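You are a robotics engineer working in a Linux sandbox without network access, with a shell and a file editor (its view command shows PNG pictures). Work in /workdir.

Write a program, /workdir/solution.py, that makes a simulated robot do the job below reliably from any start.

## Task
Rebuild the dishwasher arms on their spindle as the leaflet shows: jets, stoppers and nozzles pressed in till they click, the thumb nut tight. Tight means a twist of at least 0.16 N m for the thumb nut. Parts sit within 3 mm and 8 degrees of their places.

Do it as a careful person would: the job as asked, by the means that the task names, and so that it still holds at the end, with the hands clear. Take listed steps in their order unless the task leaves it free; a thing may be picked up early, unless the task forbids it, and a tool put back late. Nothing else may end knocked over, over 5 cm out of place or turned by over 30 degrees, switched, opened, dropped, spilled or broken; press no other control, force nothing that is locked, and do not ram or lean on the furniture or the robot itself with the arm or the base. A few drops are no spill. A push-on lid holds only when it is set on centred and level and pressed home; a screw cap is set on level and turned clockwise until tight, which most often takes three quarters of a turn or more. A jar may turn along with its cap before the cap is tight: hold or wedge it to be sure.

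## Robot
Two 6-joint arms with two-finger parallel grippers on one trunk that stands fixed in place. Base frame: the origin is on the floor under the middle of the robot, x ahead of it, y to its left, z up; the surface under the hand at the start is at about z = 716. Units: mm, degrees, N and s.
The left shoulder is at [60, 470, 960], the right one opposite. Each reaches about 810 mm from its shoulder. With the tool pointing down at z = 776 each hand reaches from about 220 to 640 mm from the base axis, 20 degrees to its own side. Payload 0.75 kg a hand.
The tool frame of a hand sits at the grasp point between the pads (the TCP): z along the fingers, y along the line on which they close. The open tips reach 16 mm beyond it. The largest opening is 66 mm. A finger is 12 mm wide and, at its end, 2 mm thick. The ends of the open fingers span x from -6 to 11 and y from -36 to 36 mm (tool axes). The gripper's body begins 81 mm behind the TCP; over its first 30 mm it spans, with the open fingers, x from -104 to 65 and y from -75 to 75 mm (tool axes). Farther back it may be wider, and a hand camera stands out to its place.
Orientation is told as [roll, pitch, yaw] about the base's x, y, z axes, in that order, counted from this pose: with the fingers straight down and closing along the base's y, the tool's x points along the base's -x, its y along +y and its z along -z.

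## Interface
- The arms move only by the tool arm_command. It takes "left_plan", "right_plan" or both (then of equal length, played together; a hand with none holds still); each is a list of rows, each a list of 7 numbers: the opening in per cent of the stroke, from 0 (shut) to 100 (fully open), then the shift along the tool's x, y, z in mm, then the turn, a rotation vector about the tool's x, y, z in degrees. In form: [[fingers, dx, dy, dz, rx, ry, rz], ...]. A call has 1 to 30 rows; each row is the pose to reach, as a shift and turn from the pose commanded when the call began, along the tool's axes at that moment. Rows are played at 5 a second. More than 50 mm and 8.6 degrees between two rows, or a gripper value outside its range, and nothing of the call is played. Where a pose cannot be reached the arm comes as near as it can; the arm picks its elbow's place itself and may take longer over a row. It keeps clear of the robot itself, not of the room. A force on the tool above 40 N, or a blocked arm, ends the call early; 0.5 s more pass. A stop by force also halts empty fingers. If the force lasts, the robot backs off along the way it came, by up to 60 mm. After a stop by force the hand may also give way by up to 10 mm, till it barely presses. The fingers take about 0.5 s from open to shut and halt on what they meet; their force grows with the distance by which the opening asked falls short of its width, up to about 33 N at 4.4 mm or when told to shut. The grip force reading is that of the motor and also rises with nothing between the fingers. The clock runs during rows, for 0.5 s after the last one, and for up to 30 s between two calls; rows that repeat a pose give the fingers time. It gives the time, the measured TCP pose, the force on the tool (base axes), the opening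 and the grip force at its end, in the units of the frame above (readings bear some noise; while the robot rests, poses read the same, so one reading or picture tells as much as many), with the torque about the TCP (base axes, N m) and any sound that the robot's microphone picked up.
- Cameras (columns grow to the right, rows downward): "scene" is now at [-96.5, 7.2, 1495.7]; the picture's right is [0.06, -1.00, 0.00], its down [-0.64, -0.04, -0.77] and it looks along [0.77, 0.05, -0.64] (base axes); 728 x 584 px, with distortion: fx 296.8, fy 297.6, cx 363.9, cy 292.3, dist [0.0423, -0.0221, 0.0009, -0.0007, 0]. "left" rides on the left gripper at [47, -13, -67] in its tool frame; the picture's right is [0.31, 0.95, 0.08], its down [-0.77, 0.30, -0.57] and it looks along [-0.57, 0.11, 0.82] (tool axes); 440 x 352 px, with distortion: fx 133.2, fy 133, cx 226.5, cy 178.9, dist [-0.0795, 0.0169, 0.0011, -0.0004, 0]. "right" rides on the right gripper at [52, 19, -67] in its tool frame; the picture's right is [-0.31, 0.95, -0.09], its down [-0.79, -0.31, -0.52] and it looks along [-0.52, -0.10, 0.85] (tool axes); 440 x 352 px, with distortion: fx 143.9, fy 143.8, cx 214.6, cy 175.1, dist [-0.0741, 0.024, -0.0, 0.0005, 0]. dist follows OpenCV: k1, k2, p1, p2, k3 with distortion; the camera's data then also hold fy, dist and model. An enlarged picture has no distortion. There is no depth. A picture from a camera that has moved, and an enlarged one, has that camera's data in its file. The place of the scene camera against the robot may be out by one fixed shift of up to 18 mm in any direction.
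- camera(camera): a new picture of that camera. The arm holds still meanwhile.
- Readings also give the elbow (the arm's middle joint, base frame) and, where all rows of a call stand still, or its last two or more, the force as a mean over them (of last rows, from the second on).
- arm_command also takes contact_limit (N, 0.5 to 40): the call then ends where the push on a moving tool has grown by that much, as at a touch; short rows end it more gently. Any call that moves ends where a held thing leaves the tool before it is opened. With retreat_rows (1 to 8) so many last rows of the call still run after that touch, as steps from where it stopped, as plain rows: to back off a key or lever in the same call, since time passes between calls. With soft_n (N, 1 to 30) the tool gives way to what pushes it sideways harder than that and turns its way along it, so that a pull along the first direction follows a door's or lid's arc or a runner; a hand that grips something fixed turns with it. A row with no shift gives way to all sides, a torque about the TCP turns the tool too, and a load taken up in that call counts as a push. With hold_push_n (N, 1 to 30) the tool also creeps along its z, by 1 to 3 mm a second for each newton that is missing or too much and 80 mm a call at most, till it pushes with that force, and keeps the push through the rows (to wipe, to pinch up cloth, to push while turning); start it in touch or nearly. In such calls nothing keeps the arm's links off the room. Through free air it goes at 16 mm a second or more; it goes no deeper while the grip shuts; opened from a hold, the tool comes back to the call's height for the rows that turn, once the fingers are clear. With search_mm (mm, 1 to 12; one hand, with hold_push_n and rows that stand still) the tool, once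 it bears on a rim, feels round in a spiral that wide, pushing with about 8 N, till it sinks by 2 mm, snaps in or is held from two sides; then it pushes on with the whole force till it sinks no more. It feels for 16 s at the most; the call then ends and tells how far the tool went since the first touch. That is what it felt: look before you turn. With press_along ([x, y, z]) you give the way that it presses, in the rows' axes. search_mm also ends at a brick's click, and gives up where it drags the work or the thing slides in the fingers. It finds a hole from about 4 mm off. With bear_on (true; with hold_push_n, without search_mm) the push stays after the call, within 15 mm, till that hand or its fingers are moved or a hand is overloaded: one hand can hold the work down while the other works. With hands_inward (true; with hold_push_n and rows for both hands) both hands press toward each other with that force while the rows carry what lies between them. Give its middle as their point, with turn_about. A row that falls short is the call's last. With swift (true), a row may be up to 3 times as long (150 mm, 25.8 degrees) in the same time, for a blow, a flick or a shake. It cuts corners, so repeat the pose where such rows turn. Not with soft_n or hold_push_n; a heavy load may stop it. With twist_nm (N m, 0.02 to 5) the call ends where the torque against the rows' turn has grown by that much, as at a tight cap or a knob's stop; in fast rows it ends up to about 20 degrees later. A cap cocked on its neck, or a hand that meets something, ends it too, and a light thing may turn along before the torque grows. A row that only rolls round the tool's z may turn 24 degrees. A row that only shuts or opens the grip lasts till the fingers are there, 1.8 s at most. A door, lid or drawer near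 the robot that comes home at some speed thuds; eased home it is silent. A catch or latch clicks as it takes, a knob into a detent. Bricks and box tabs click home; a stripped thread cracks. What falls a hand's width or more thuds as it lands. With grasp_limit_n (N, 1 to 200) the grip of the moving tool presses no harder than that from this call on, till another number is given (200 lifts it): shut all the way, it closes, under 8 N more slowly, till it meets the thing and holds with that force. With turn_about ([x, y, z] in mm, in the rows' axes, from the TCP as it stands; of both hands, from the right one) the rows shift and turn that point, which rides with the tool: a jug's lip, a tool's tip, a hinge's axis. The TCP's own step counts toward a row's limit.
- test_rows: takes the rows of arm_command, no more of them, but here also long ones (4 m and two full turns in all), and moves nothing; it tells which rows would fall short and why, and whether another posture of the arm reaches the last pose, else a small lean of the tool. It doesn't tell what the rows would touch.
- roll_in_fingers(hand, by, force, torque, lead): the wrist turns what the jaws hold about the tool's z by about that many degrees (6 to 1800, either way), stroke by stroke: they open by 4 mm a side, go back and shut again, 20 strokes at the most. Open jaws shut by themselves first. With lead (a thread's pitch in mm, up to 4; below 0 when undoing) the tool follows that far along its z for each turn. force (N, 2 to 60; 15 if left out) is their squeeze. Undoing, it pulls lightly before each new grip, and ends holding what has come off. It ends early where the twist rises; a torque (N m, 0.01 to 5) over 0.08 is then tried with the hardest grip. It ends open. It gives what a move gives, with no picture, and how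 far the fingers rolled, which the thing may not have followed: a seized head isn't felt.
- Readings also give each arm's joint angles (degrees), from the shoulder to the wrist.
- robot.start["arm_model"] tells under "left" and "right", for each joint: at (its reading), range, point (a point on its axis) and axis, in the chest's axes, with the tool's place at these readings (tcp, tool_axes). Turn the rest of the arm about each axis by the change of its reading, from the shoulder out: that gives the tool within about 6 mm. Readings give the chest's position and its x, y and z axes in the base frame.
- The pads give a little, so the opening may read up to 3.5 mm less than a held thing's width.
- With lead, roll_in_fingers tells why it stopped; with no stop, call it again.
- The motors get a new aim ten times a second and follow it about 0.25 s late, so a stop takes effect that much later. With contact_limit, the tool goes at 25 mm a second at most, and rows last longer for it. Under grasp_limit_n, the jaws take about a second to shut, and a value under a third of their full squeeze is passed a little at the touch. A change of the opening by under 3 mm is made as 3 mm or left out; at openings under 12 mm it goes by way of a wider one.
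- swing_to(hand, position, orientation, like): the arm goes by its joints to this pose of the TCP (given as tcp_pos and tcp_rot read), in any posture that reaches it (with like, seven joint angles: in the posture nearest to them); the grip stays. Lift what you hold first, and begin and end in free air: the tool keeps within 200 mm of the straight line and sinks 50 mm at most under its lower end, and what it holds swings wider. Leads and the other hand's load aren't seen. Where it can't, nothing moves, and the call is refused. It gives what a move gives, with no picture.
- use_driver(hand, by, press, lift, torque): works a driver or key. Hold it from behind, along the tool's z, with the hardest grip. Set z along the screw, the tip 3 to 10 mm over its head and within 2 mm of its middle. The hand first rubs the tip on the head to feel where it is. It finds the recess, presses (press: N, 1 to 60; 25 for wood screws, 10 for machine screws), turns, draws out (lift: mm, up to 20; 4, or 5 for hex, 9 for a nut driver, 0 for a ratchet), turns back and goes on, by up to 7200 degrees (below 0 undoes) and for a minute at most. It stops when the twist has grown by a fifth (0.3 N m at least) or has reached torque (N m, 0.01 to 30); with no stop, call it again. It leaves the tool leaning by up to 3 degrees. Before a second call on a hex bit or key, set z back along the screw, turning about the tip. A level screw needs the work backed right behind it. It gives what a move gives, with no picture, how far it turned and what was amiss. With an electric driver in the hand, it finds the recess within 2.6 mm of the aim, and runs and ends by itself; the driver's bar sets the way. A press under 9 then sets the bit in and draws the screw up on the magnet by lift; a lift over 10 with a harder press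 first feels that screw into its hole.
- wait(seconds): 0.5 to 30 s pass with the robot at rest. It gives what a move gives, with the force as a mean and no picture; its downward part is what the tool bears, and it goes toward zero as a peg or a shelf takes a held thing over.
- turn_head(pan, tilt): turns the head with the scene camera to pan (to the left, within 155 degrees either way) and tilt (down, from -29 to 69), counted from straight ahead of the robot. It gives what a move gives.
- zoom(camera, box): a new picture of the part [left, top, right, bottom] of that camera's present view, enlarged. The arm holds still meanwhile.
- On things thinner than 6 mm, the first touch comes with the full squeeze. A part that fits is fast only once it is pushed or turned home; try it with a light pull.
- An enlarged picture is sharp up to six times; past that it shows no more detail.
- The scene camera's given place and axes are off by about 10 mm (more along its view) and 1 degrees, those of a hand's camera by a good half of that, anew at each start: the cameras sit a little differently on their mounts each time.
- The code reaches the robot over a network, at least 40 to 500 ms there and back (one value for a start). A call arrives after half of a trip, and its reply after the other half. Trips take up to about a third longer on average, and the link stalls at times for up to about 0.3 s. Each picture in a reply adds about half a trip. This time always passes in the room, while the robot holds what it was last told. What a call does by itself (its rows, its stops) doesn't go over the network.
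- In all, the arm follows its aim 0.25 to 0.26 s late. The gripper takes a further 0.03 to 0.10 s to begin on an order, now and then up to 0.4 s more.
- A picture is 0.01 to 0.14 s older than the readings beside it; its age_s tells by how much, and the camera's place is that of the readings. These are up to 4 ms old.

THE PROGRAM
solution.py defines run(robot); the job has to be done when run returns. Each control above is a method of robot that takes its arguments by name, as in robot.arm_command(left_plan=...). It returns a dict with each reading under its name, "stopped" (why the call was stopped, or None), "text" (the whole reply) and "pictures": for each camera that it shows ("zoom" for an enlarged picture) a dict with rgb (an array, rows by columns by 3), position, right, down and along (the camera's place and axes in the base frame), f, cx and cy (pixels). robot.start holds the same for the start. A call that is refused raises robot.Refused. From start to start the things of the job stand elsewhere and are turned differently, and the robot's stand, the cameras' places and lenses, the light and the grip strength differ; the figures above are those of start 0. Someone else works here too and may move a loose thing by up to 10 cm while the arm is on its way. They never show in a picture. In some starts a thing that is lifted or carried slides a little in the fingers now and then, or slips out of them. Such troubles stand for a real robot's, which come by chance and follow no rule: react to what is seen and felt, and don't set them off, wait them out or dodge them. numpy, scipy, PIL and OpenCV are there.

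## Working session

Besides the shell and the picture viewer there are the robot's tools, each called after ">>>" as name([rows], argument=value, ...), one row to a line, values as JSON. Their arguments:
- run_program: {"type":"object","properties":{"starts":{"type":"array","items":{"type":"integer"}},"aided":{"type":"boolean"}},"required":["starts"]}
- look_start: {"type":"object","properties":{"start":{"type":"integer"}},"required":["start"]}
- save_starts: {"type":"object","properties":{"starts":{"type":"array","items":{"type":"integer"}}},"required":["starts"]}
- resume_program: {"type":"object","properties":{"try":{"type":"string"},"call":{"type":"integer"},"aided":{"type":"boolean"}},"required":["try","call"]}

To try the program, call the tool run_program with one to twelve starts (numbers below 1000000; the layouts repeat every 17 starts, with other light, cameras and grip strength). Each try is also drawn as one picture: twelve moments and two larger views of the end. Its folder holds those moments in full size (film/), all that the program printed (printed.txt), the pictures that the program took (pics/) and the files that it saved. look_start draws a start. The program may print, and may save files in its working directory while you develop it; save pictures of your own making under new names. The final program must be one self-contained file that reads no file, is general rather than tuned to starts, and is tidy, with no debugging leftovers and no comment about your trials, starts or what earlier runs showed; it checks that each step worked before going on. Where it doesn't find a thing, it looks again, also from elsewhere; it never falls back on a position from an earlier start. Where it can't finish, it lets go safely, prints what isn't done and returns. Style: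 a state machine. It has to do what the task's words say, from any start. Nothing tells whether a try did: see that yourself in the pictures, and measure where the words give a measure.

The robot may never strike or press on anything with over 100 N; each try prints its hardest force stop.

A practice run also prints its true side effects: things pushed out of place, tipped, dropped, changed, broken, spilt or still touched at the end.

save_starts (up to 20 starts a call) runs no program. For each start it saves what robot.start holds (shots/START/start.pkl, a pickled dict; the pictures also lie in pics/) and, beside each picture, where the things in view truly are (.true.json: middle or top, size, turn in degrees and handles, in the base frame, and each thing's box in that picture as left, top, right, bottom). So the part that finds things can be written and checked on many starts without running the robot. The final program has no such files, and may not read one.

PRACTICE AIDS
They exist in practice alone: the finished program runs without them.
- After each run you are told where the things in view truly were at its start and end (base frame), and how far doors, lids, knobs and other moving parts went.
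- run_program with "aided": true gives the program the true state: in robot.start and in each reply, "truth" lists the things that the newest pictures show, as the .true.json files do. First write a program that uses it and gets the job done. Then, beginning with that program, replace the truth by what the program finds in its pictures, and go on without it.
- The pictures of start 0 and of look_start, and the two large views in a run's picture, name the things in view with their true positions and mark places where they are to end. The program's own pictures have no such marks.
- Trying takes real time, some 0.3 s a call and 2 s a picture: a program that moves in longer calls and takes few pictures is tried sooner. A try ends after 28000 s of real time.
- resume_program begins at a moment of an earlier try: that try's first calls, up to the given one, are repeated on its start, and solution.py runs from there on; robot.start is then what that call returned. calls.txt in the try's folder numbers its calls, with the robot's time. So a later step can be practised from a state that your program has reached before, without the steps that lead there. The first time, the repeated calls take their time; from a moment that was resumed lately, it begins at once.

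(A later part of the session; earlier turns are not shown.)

```bash
cd /workdir; ls -la . src dev runs; cat src/a_geom.py; cat src/b_solids.py
```

```text
.:
total 40
drwxr-xr-x  8 agent agent 4096 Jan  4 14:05 .
drwxr-xr-x 22 root  root  4096 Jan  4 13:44 ..
drwxr-xr-x  2 agent agent 4096 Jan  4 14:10 dev
drwxr-xr-x  2 agent agent 4096 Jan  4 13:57 pics
drwxr-xr-x 26 agent agent 4096 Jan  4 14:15 runs
drwxr-xr-x 19 agent agent 4096 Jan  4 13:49 shots
-rw-r--r--  1 agent agent 4626 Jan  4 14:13 solution.py
drwxr-xr-x  2 agent agent 4096 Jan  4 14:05 src
drwxr-xr-x  3 agent agent 4096 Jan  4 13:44 start0

dev:
total 64
drwxr-xr-x 2 agent agent 4096 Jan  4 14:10 .
drwxr-xr-x 8 agent agent 4096 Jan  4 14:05 ..
-rw-r--r-- 1 agent agent 1230 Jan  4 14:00 an1.py
-rw-r--r-- 1 agent agent 1073 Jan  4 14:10 an2.py
-rw-r--r-- 1 agent agent 1354 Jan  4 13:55 base0.py
-rw-r--r-- 1 agent agent 2897 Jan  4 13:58 kin0.py
-rw-r--r-- 1 agent agent  378 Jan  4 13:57 mont.py
-rw-r--r-- 1 agent agent 6410 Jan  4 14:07 off.py
-rw-r--r-- 1 agent agent 1459 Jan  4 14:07 off1.py
-rw-r--r-- 1 agent agent 2763 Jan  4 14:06 off2.py
-rw-r--r-- 1 agent agent  750 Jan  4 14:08 off3.py
-rw-r--r-- 1 agent agent 2265 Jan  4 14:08 off4.py
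-rw-r--r-- 1 agent agent 1149 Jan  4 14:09 off5.py
-rw-r--r-- 1 agent agent 2741 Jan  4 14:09 off6.py
-rw-r--r-- 1 agent agent  575 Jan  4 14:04 u.py

runs:
total 104
drwxr-xr-x 26 agent agent 4096 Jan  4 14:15 .
drwxr-xr-x  8 agent agent 4096 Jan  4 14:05 ..
drwxr-xr-x  3 agent agent 4096 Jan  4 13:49 002_start1
drwxr-xr-x  4 agent agent 4096 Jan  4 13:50 003_start0
drwxr-xr-x  4 agent agent 4096 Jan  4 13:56 004_start0
drwxr-xr-x  4 agent agent 4096 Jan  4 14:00 005_start0
drwxr-xr-x  4 agent agent 4096 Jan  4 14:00 005_start1
drwxr-xr-x  4 agent agent 4096 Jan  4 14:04 006_start0
drwxr-xr-x  4 agent agent 4096 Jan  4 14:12 007_start0
drwxr-xr-x  4 agent agent 4096 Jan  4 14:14 008_start0
drwxr-xr-x  4 agent agent 4096 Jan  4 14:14 008_start1
drwxr-xr-x  4 agent agent 4096 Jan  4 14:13 008_start2
drwxr-xr-x  4 agent agent 4096 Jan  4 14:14 008_start3
drwxr-xr-x  4 agent agent 4096 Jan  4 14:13 008_start4
drwxr-xr-x  4 agent agent 4096 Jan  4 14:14 008_start5
drwxr-xr-x  4 agent agent 4096 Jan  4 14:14 008_start6
drwxr-xr-x  4 agent agent 4096 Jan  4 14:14 008_start7
drwxr-xr-x  4 agent agent 4096 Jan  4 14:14 008_start8
drwxr-xr-x  4 agent agent 4096 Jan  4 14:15 009_start10
drwxr-xr-x  4 agent agent 4096 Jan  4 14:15 009_start11
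drwxr-xr-x  4 agent agent 4096 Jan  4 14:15 009_start12
drwxr-xr-x  4 agent agent 4096 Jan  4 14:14 009_start13
drwxr-xr-x  4 agent agent 4096 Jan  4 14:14 009_start14
drwxr-xr-x  4 agent agent 4096 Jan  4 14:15 009_start15
drwxr-xr-x  4 agent agent 4096 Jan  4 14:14 009_start16
drwxr-xr-x  4 agent agent 4096 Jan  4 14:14 009_start9

src:
total 20
drwxr-xr-x 2 agent agent 4096 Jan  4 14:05 .
drwxr-xr-x 8 agent agent 4096 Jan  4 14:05 ..
-rw-r--r-- 1 agent agent 1760 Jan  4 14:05 a_geom.py
-rw-r--r-- 1 agent agent 5210 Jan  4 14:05 b_solids.py
import itertools
from collections import namedtuple

import cv2
import numpy as np
from scipy.spatial.transform import Rotation

# ---------------------------------------------------------------- geometry

DEG = np.pi / 180
UP = np.array([0.0, 0.0, 1.0])
FINGERS_DOWN = np.diag([-1.0, 1.0, -1.0])


def turn(vector):
    """Rotation matrix of a rotation vector."""
    return cv2.Rodrigues(np.asarray(vector, float))[0]


def turn_vector(matrix):
    return Rotation.from_matrix(matrix).as_rotvec()


def frame(origin=(0, 0, 0), axes=None):
    pose = np.eye(4)
    pose[:3, 3] = origin
    if axes is not None:
        pose[:3, :3] = axes
    return pose


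def flat(x, y, z=0.0, yaw=0.0):
    """Pose of an upright thing."""
    return frame((x, y, z), turn(UP * yaw))


def inverse(pose):
    return frame(-pose[:3, :3].T @ pose[:3, 3], pose[:3, :3].T)


def apply(pose, points):
    return np.asarray(points, float) @ pose[:3, :3].T + pose[:3, 3]


def nudged(pose, step):
    """The pose shifted by step[:3] and turned by step[3:] about its own origin."""
    return frame(pose[:3, 3] + step[:3], turn(step[3:]) @ pose[:3, :3])


def shifted(pose, shift):
    return frame(pose[:3, 3] + shift, pose[:3, :3])


def gap(pose, other):
    """The step that nudges other onto pose."""
    return np.r_[pose[:3, 3] - other[:3, 3], turn_vector(pose[:3, :3] @ other[:3, :3].T)]


def heading(vector):
    return np.arctan2(vector[1], vector[0])


def yaw_of(pose):
    return heading(pose[:3, 0])


def wrapped(angle, period=2 * np.pi):
    return (angle + period / 2) % period - period / 2


def length(vector):
    return float(np.linalg.norm(vector))


def unit(vectors):
    return vectors / np.maximum(np.linalg.norm(vectors, axis=-1, keepdims=True), 1e-9)


# ---------------------------------------------------------------- solids and their outlines

# For each paint, the mix of red, green and blue that is higher inside an outline than outside.
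BRIGHT, BLACK, BLUE, RED, YELLOW, NAVY = range(6)
PAINT_MIX = np.array([[.5, 0, .5], [-.4, -.5, -.3], [-.8, 0, .6], [.6, -.8, 0], [.8, 0, -.8], [-.3, -1, 1]], np.float32)

Outline = namedtuple('Outline', 'points tangents outward paint')


def ring(radius, spacing):
    """Outward and tangent directions round a level circle."""
    count = int(np.clip(2 * np.pi * radius / spacing, 12, 72))
    angles = (np.arange(count) + .5) * 2 * np.pi / count
    outward = np.c_[np.cos(angles), np.sin(angles), np.zeros(count)]
    return outward, np.cross(UP, outward)


def slab_span(start, rays, low, high):
    """Where rays enter and leave the range low..high of one coordinate."""
    rays = np.where(np.abs(rays) < 1e-9, 1e-9, rays)
    first, second = (low - start) / rays, (high - start) / rays
    return np.minimum(first, second), np.maximum(first, second)


class Block:
    """A centred box, seen by the rim of its top."""

    def __init__(self, paint, long, wide, bottom, top):
        self.paint = paint
        self.low, self.high = np.array([-long / 2, -wide / 2, bottom]), np.array([long / 2, wide / 2, top])

    def outline(self, eye, spacing):
        parts = []
        for axis, side in itertools.product((0, 1), (-1, 1)):
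            along, outward = np.eye(3)[axis], side * np.eye(3)[1 - axis]
            half = self.high[axis] - 1.5
            steps = np.linspace(-half, half, int(np.clip(2 * half / spacing, 3, 130)))
            points = outward * self.high[1 - axis] + UP * self.high[2] + steps[:, None] * along
            parts.append((points, np.tile(along, (len(steps), 1)), np.tile(outward, (len(steps), 1))))
        return parts

    def hides(self, eye, rays, grow):
        spans = [slab_span(eye[i], rays[:, i], self.low[i] - grow, self.high[i] + grow) for i in range(3)]
        return np.max([s[0] for s in spans], 0), np.min([s[1] for s in spans], 0)


class Post:
    """An upright cylinder that only hides what is behind it."""

    def __init__(self, paint, diameter, bottom, top, x=0.0, y=0.0):
        self.paint, self.radius, self.bottom, self.top = paint, diameter / 2, bottom, top
        self.centre = np.array([x, y, 0.0])

    def outline(self, eye, spacing):
        return []

    def hides(self, eye, rays, grow):
        offset = (eye - self.centre)[:2]
        a = (rays[:, :2] ** 2).sum(1) + 1e-9
        b = rays[:, :2] @ offset
        square = b * b - a * (offset @ offset - (self.radius + grow) ** 2)
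        root = np.where(square > 0, np.sqrt(np.abs(square)), -1.0)
        enter, leave = slab_span(eye[2], rays[:, 2], self.bottom - grow, self.top + grow)
        return np.maximum(enter, (-b - root) / a), np.minimum(leave, (-b + root) / a)


class Disc(Post):
    """A cylinder with mirroring sides, seen by the rim of its top."""

    def outline(self, eye, spacing):
        outward, tangents = ring(self.radius, spacing)
        return [(self.centre + outward * self.radius + UP * self.top, tangents, outward)]


class Drum(Post):
    """A painted cylinder with bevelled ends, seen by its silhouette."""

    def __init__(self, paint, diameter, bottom, top, bevels=(0.0, 0.0)):
        super().__init__(paint, diameter, bottom, top)
        self.bevels = bevels

    def outline(self, eye, spacing):
        outward, tangents = ring(self.radius, spacing)
        (lower, upper), r = self.bevels, self.radius
        corners = [(r - lower, self.bottom), (r, self.bottom + lower), (r, self.top - upper), (r - upper, self.top)]
        faces = [(0, -1), (1, -1), (1, 0), (1, 1), (0, 1)]
        parts = []
        for (radius, z), before, after in zip(corners, faces, faces[1:]):
            points = outward * radius + UP * z
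            normals = [outward * side + UP * rise for side, rise in (before, after)]
            facing = [((eye - points) * normal).sum(1) > 0 for normal in normals]
            edge = facing[0] != facing[1]
            parts.append((points[edge], tangents[edge], unit(normals[0] + normals[1])[edge]))
        away = length(eye[:2])
        if away > 1.5 * r:
            low, high = self.bottom + lower, self.top - upper
            count = int(np.clip((high - low) * away / length(eye) / spacing, 1, 12))
            heights = low + (np.arange(count) + .5) / count * (high - low)
            for side in (-1, 1):
                normal = turn(UP * (heading(eye) + side * np.arccos(r / away)))[:, 0]
                parts.append((normal * r + heights[:, None] * UP, np.tile(UP, (count, 1)), np.tile(normal, (count, 1))))
        return parts


class Hole:
    """The mouth of a bore in a top face."""

    def __init__(self, paint, diameter, z, x=0.0):
        self.paint, self.radius, self.centre = paint, diameter / 2, np.array([x, 0.0, z])

    def outline(self, eye, spacing):
        if eye[2] <= self.centre[2]:
            return []
        outward, tangents = ring(self.radius, spacing)
        return [(self.centre + outward * self.radius, tangents, -outward)]

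    def hides(self, eye, rays, grow):
        return None
```

```bash
cd /workdir; cat dev/off.py; cat dev/kin0.py; cat dev/u.py; cat solution.py
```

```text
# offline measurement of dimensions and true camera poses
import sys,pickle;sys.path.insert(0,'/workdir/dev')
from u import *
exec(open('/workdir/src/a_geom.py').read());exec(open('/workdir/src/b_solids.py').read())
DIM=dict(pl=110,pw=70,ph=8,bx=43,by=24,bd=9,bz=12,bossd=40,bossz=35,tipd=6,tipz=112,
 wl=380,ww=34,wh=20,whub=48,whz=26,wbore=13,w1=55,w2=95,w3=135,w4=174,wd=11,wsd=17,
 rl=310,rw=20,rh=16,rhub=36,rhz=20,rbore=13,r1=75,r2=140,rd=9,
 tl=126,tw=80,th=16,jd=18,sd=23,nd=15,jb=1.5,pz=28,pb=16,
 wad=34,wah=6,wab=13,bud=24,buh=16,n1d=31,n1h=15,n1t=29,n2d=31,n2h=15,n2t=29)
def shapes(d):
    g=type('o',(),d)
    return dict(
     plate=[Block(NAVY,g.pl,g.pw,0,g.ph),Disc(BRIGHT,g.bossd,g.ph,g.bossz),Post(0,14,g.bossz,g.tipz-8),Disc(BRIGHT,g.tipd,g.bossz,g.tipz)]+[Disc(BRIGHT,g.bd,g.ph,g.bz,a*g.bx,b*g.by) for a in(-1,1) for b in(-1,1)],
     wash=[Block(BRIGHT,g.wl,g.ww,0,g.wh),Disc(BRIGHT,g.whub,0,g.whz),Hole(BRIGHT,g.wbore,g.whz)]+[Hole(BRIGHT,dd,g.wh,s*x) for s in(-1,1) for x,dd in((g.w1,g.wd),(g.w2,g.wd),(g.w3,g.wd),(g.w4,g.wsd))],
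     rinse=[Block(BRIGHT,g.rl,g.rw,0,g.rh),Disc(BRIGHT,g.rhub,0,g.rhz),Hole(BRIGHT,g.rbore,g.rhz)]+[Hole(BRIGHT,g.rd,g.rh,s*x) for s in(-1,1) for x in(g.r1,g.r2)],
     tray=[Block(BRIGHT,g.tl,g.tw,0,g.th)],
     jet=[Drum(BLUE,g.jd,g.pb,g.pz,(0,g.jb))],stopper=[Drum(BLACK,g.sd,g.pb,g.pz,(0,g.jb))],nozzle=[Drum(RED,g.nd,g.pb,g.pz,(0,g.jb))],
     washer=[Drum(YELLOW,g.wad,0,g.wah),Hole(YELLOW,g.wab,g.wah)],bush=[Drum(BLACK,g.bud,0,g.buh)],
     nut1=[Drum(YELLOW,g.n1d,0,g.n1h,(1,1.5)),Disc(BRIGHT,g.n1t,0,g.n1h)],nut2=[Drum(YELLOW,g.n2d,0,g.n2h,(1,1.5)),Disc(BRIGHT,g.n2t,0,g.n2h)])
class Cam:
    def __init__(s,pic):
        s.f,s.c=pic['f'],np.array([pic['cx'],pic['cy']]);s.rgb=pic['rgb']
        s.T=frame(pic['position'],Rotation.from_matrix(np.c_[pic['right'],pic['down'],pic['along']]).as_matrix());s.T0=s.T.copy()
        s.img=cv2.GaussianBlur(s.rgb.astype(np.float32),(0,0),.8);s.mask=np.zeros(s.rgb.shape[:2],np.uint8);s.lin=cv2.GaussianBlur((s.rgb.astype(np.float32)/255)**2.2,(0,0),.8)
    def proj(s,P):
        q=apply(inverse(s.T),P);return q[:,:2]/np.maximum(q[:,2:],1)*s.f+s.c,q
def samples(cam,objs,SH,sp=None,px=5):
    out=[];sps=[]
    for k,(kind,T) in enumerate(objs):
        eye=apply(inverse(T),cam.T[:3,3]);s_=px*length(eye)/cam.f if sp is None else sp[k];sps.append(s_)
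        for s in SH[kind]:
            for P,Tn,N in s.outline(eye,s_):
                out.append(np.c_[apply(T,P),Tn@T[:3,:3].T,N@T[:3,:3].T,np.full(len(P),s.paint),np.full(len(P),k)])
    return np.vstack(out),sps
def visible(cam,objs,SH,S):
    uv,q=cam.proj(S[:,:3]);H,W=cam.mask.shape
    ok=(q[:,2]>20)&(uv[:,0]>3)&(uv[:,0]<W-4)&(uv[:,1]>3)&(uv[:,1]<H-4)&(q[:,2]/cam.f<1.5)
    i=np.flatnonzero(ok);ok[i]&=cam.mask[uv[i,1].astype(int),uv[i,0].astype(int)]==0
    i=np.flatnonzero(ok)
    for kind,T in objs:
        Ti=inverse(T);eye=apply(Ti,cam.T[:3,3]);rays=apply(Ti,S[i,:3])-eye
        for s in SH[kind]:
            r=s.hides(eye,rays,-.3-max(getattr(s,'bevels',[0])))
            if r is None: continue
            ok[i]&=~((r[0]<r[1])&(r[0]<1)&(r[1]>0))
            r=s.hides(eye,rays,.7)
            ok[i]&=~((r[0]<r[1])&(r[1]<1)&(r[1]>0))
    return ok
def normals(cam,S):
    uv,q=cam.proj(S[:,:3]);t=unit(cam.proj(S[:,:3]+.01*S[:,3:6])[0]-uv);n=np.c_[-t[:,1],t[:,0]]
    n*=np.sign(((cam.proj(S[:,:3]+.01*S[:,6:9])[0]-uv)*n).sum(1))[:,None]
    g=np.c_[n,-(n*q[:,:2]).sum(1)/q[:,2]]*(cam.f/q[:,2:])@cam.T[:3,:3].T
    return uv,n,g
def search(cam,uv,n,paint,rng):
    st=np.arange(-rng-1,rng+1.01,.5);X=(uv[:,None]+st[None,:,None]*n[:,None]).astype(np.float32)
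    pr=cv2.remap(cam.lin,X[...,0],X[...,1],cv2.INTER_CUBIC,borderMode=cv2.BORDER_REPLICATE);prof=np.einsum('ijk,ik->ij',pr,PAINT_MIX[paint])*116/(pr.mean((1,2))[:,None]+.003)**.55
    d=prof[:,:-2]-prof[:,2:];c=d[:,1:-1];pk=(c>=d[:,:-2])&(c>d[:,2:])&(c>3)
    sc=np.where(pk,np.sqrt(np.abs(c))*np.exp(-.5*(st[2:-2]/rng)**2),0);j=sc.argmax(1);r=np.arange(len(j))
    a,b,e=d[r,j],d[r,j+1],d[r,j+2]
    return st[2:-2][j]+.25*(a-e)/np.minimum(a-2*b+e,-1e-6),np.where(sc[r,j]>0,b,0)
def gshift(cam,uv,n,paint,R):
    im=cv2.GaussianBlur(cam.img,(0,0),2);gx=cv2.Sobel(im,-1,1,0)/8;gy=cv2.Sobel(im,-1,0,1)/8
    gx=gx@PAINT_MIX.T;gy=gy@PAINT_MIX.T;m=np.sqrt(gx**2+gy**2+9);gx/=m;gy/=m
    ds=np.array([(a,b) for a in range(-R,R+1,2) for b in range(-R,R+1,2)]);H,W=cam.mask.shape
    X=np.round(uv).astype(int)[None]+ds[:,None];ins=(X[...,0]>=0)&(X[...,0]<W)&(X[...,1]>=0)&(X[...,1]<H)
    x=X[...,0].clip(0,W-1);y=X[...,1].clip(0,H-1)
    v=-(gx[y,x,paint]*n[:,0]+gy[y,x,paint]*n[:,1])*ins*(cam.mask[y,x]==0)
    return ds[(np.maximum(v,0)**3).sum(1).argmax()]
def fitcam(cam,objs,SH,R=50):
    if R:
        S,_=samples(cam,objs,SH);S=S[visible(cam,objs,SH,S)]
        if len(S)<20:return 0,0,0
        uv,n,g=normals(cam,S);d=gshift(cam,uv,n,S[:,9].astype(int),R)
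        m=uv.mean(0);a=unit(np.r_[(m-cam.c)/cam.f,1]);b=unit(np.r_[(m+d-cam.c)/cam.f,1])
        cam.T=nudged(cam.T,np.r_[0,0,0,cam.T[:3,:3]@np.cross(b,a)])
    for rng in ((14,10,8,6,4,3,2,2) if R else (3,2)):
        S,_=samples(cam,objs,SH);S=S[visible(cam,objs,SH,S)]
        if len(S)<20:return 0,0,0
        uv,n,g=normals(cam,S);e,st=search(cam,uv,n,S[:,9].astype(int),rng)
        J=-np.c_[g,np.cross(S[:,:3]-cam.T[:3,3],g)];x=np.zeros(6)
        for it in range(8):
            w=np.minimum(st/10,1)/(1+((e-J@x)/max(.4,rng*.6**(it+1)))**2)
            x=np.linalg.solve(J.T@(J*w[:,None])+np.diag([.1]*3+[1000]*3),J.T@(w*e))
        cam.T=nudged(cam.T,x)
    r=e-J@x;inl=(st>0)&(abs(r)<1)
    return len(S),inl.mean(),r[inl].std()
def draw(cam,objs,SH,k=2):
    S,_=samples(cam,objs,SH);S=S[visible(cam,objs,SH,S)];im=cv2.resize(cam.rgb,None,fx=k,fy=k,interpolation=cv2.INTER_CUBIC)
    if len(S)==0:return im
    uv,n,g=normals(cam,S);e,st=search(cam,uv,n,S[:,9].astype(int),2)
    for p,a,b in zip(uv,e,st): cv2.circle(im,tuple(((p+.5)*k*16-8).astype(int)),16,(0,255,0) if b>0 and abs(a)<1 else (255,0,0),-1,cv2.LINE_AA,4)
    return im
def fingermask(rgb):
    m=(rgb.astype(int)[...,1]<62).astype(np.uint8);m=cv2.morphologyEx(m,cv2.MORPH_OPEN,np.ones((3,3)))
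    n,l,s,c=cv2.connectedComponentsWithStats(m);o=np.zeros_like(m)
    for i in range(1,n):
        if s[i,4]>1500: cv2.fillConvexPoly(o,cv2.convexHull(np.argwhere(l==i)[:,::-1].astype(np.int32)),1)
    return cv2.dilate(o,np.ones((9,9)))
import numpy as np, pickle, time
from scipy.spatial.transform import Rotation as Ro
D=np.diag([-1.,1,-1])
def rot(rpy): return Ro.from_euler('xyz',rpy,degrees=True).as_matrix()@D
def rpy(R): return Ro.from_matrix(R@D).as_euler('xyz',degrees=True)
def rv(w): return Ro.from_rotvec(w).as_matrix()
def lg(R): return Ro.from_matrix(R).as_rotvec()
IDX=[0,1,3,4,5,6]
class Kin:
    def __init__(s,start,h):
        m=start['arm_model'][h];c=np.array([0,0,960.])
        s.q0=np.radians(m['at'])[IDX];s.P=np.array(m['point'])[IDX]+c;A=np.array(m['axis'])[IDX];s.A=A/np.linalg.norm(A,axis=1)[:,None]
        s.t=np.array(m['tcp'])+c;s.R=Ro.from_matrix(np.array(m['tool_axes']).T).as_matrix();s.lim=np.radians(m['range'])[IDX]
        s.S=s.P[1]
    def fk(s,q,jac=False):
        R=np.eye(3);t=np.zeros(3);ax=[];pt=[]
        for a,p,d in zip(s.A,s.P,q-s.q0):
            ax.append(R@a);pt.append(R@p+t)
            Q=rv(a*d);t=t+R@(p-Q@p);R=R@Q
        p=R@s.t+t;R=R@s.R
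        if not jac:return p,R
        ax=np.array(ax);pt=np.array(pt)
        s.ax,s.pt=ax,pt
        return p,R,np.vstack([np.cross(ax,p-pt).T,ax.T])
    def ik(s,p,R,q):
        q=q.copy()
        for i in range(100):
            p0,R0,J=s.fk(q,True);e=np.r_[p-p0,200*lg(R@R0.T)]
            if np.abs(e).max()<1e-3:return q
            J[3:]*=200;d=np.linalg.solve(J.T@J+1*np.eye(6),J.T@e);d*=min(1,.3/np.abs(d).max())
            q=np.clip(q+d,s.lim[:,0],s.lim[:,1])
        return None
class H:
    def __init__(s,robot,h,log):
        s.r=robot;s.h=h;s.last=robot.start;s.k=Kin(robot.start,h);s.g=100;s.log=log;s.qc=s.k.q0.copy()
    def rec(s,tag):
        s.log.append(dict(h=s.h,tag=tag,p=s.p.copy(),R=s.R.copy(),qc=s.qc.copy(),r={k:v for k,v in s.last.items() if k not in('pictures','text')}))
    def swing(s,p,R):
        s.qc=s.k.ik(np.array(p,float),R,s.qc)
        s.last=s.r.swing_to(hand=s.h,position=list(map(float,p)),orientation=list(map(float,rpy(R))),like=list(np.insert(np.degrees(s.qc),2,0)));s.p=np.array(p,float);s.R=R;s.rec('swing')
    def pose(s,p,tilt=0,roll=0):
        d=np.array(p)[:2]-s.k.S[:2];az=np.arctan2(d[1],d[0])
        return rv([0,0,az])@rv([0,-np.radians(tilt),0])@rv([0,0,np.radians(roll)])@D
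    def move(s,p=None,R=None,g=None,step=40,hold=0,tag='',**kw):
        p=s.p if p is None else np.array(p,float);R=s.R if R is None else R
        qc=s.k.ik(p,R,s.qc)
        if qc is None: print('unreachable',s.h,p);return None
        s.qc=qc
        if g is not None:s.g=g
        d=s.R.T@(p-s.p);w=np.degrees(lg(s.R.T@R))
        n=int(max(1,np.ceil(np.linalg.norm(d)/step),np.ceil(np.linalg.norm(w)/8)))
        rows=[[s.g,*(d*k/n),*(w*k/n)] for k in range(1,n+1)]
        rows+=[rows[-1]]*hold
        s.last=s.r.arm_command(**{s.h+'_plan':[[float(v) for v in r] for r in rows]},**kw);s.p=p;s.R=R;s.rec(tag)
        return s.last
    def moveq(s,q,**kw): return s.move(*s.k.fk(q),**kw)
import numpy as np, cv2
from PIL import Image
np.set_printoptions(suppress=True,linewidth=200,precision=2)
def mont(ims,n=3,out='/workdir/pics/m.png',labels=None,size=None):
    H,W=ims[0].shape[:2] if size is None else size[::-1]
    M=np.zeros((H*((len(ims)+n-1)//n),W*n,3),np.uint8)
    for i,im in enumerate(ims):
        im=cv2.resize(np.ascontiguousarray(im),(W,H),interpolation=cv2.INTER_AREA)
        if labels is not None: cv2.putText(im,str(labels[i]),(3,12),0,.45,(255,0,255),1)
        M[(i//n)*H:(i//n+1)*H,(i%n)*W:(i%n+1)*W]=im
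    Image.fromarray(M).save(out)
import numpy as np, pickle, time
from scipy.spatial.transform import Rotation as Ro
D=np.diag([-1.,1,-1])
def rot(rpy): return Ro.from_euler('xyz',rpy,degrees=True).as_matrix()@D
def rpy(R): return Ro.from_matrix(R@D).as_euler('xyz',degrees=True)
def rv(w): return Ro.from_rotvec(w).as_matrix()
def lg(R): return Ro.from_matrix(R).as_rotvec()
IDX=[0,1,3,4,5,6]
class Kin:
    def __init__(s,start,h):
        m=start['arm_model'][h];c=np.array([0,0,960.])
        s.q0=np.radians(m['at'])[IDX];s.P=np.array(m['point'])[IDX]+c;A=np.array(m['axis'])[IDX];s.A=A/np.linalg.norm(A,axis=1)[:,None]
        s.t=np.array(m['tcp'])+c;s.R=Ro.from_matrix(np.array(m['tool_axes']).T).as_matrix();s.lim=np.radians(m['range'])[IDX]
        s.S=s.P[1]
    def fk(s,q,jac=False):
        R=np.eye(3);t=np.zeros(3);ax=[];pt=[]
        for a,p,d in zip(s.A,s.P,q-s.q0):
            ax.append(R@a);pt.append(R@p+t)
            Q=rv(a*d);t=t+R@(p-Q@p);R=R@Q
        p=R@s.t+t;R=R@s.R
        if not jac:return p,R
        ax=np.array(ax);pt=np.array(pt)
        s.ax,s.pt=ax,pt
        return p,R,np.vstack([np.cross(ax,p-pt).T,ax.T])
    def ik(s,p,R,q):
        q=q.copy()
        for i in range(100):
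            p0,R0,J=s.fk(q,True);e=np.r_[p-p0,200*lg(R@R0.T)]
            if np.abs(e).max()<1e-3:return q
            J[3:]*=200;d=np.linalg.solve(J.T@J+1*np.eye(6),J.T@e);d*=min(1,.3/np.abs(d).max())
            q=np.clip(q+d,s.lim[:,0],s.lim[:,1])
        return None
class H:
    def __init__(s,robot,h,log):
        s.r=robot;s.h=h;s.last=robot.start;s.k=Kin(robot.start,h);s.g=100;s.log=log;s.qc=s.k.q0.copy()
    def rec(s,tag):
        s.log.append(dict(h=s.h,tag=tag,p=s.p.copy(),R=s.R.copy(),qc=s.qc.copy(),r={k:v for k,v in s.last.items() if k not in('pictures','text')}))
    def swing(s,p,R):
        s.qc=s.k.ik(np.array(p,float),R,s.qc)
        s.last=s.r.swing_to(hand=s.h,position=list(map(float,p)),orientation=list(map(float,rpy(R))),like=list(np.insert(np.degrees(s.qc),2,0)));s.p=np.array(p,float);s.R=R;s.rec('swing')
    def pose(s,p,tilt=0,roll=0):
        d=np.array(p)[:2]-s.k.S[:2];az=np.arctan2(d[1],d[0])
        return rv([0,0,az])@rv([0,-np.radians(tilt),0])@rv([0,0,np.radians(roll)])@D
    def move(s,p=None,R=None,g=None,step=40,hold=0,tag='',**kw):
        p=s.p if p is None else np.array(p,float);R=s.R if R is None else R
        qc=s.k.ik(p,R,s.qc)
        if qc is None: print('unreachable',s.h,p);return None
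        s.qc=qc
        if g is not None:s.g=g
        d=s.R.T@(p-s.p);w=np.degrees(lg(s.R.T@R))
        n=int(max(1,np.ceil(np.linalg.norm(d)/step),np.ceil(np.linalg.norm(w)/8)))
        rows=[[s.g,*(d*k/n),*(w*k/n)] for k in range(1,n+1)]
        rows+=[rows[-1]]*hold
        s.last=s.r.arm_command(**{s.h+'_plan':[[float(v) for v in r] for r in rows]},**kw);s.p=p;s.R=R;s.rec(tag)
        return s.last
    def moveq(s,q,**kw): return s.move(*s.k.fk(q),**kw)
import cv2
def run(robot):
    log=[];shots=[]
    L=H(robot,'left',log);R=H(robot,'right',log)
    L.swing([300,470,1050],rot([0,0,0]))
    R.swing([300,-470,1050],rot([0,0,0]))
    robot.turn_head(pan=-12,tilt=52)
    full=robot.camera(camera='scene')['pictures']['scene']
    def box(c,P,half):
        q=np.c_[c['right'],c['down'],c['along']].T@(np.array(P)-c['position']);u=q[:2]/q[2]*c['f']+[c['cx'],c['cy']]
        h=half*c['f']/q[2];return [float(v) for v in (u[0]-h,u[1]-.8*h,u[0]+h,u[1]+.8*h)]
    def shot(cam,b,tag):
        r=robot.zoom(camera=cam,box=b);shots.append(dict(h=cam,tag=tag,pic=r['pictures']['zoom'],i=len(log)-1))
    for y in(-420,-130,160): shot('scene',box(full,[480,y,730],270),'tile')
    shot('scene',box(full,[760,-160,850],300),'leaf')
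    shot('scene',box(full,[640,560,800],330),'leaf2')
    for A,sg in ((R,-1),(L,1)):
        p=[340,-230,860] if sg<0 else [340,60,860]
        A.move([p[0],p[1],1000],A.pose(p,0));A.move(p)
        for g in (100,40):
            A.move(g=g,hold=3);shot(A.h,[90,60,350,268],'finger')
        if sg<0 and abs(robot.start['head pan, tilt'][0]-3.7)<.2:
            for ro in (0,90,-90):
                d=np.array([400,-100,1000.])-full['position'];d/=np.linalg.norm(d)
                z=np.cross([0,0,1],d);z/=np.linalg.norm(z);Rm=np.c_[np.cross(d,z),d,z]
                if Rm[2,0]>0:Rm=Rm@np.diag([-1,-1,1])
                try:A.swing([400,-50,1000],Rm@rv([0,0,np.radians(ro)]))
                except Exception as e: print(e);continue
                A.move(g=100,hold=3)
                shot('scene',box(full,[400,-130,1000],190),'grip')
        A.swing([300,470*sg,1050],rot([0,0,0]))
    pickle.dump((robot.start,log,shots,full),open('log.pkl','wb'))
```

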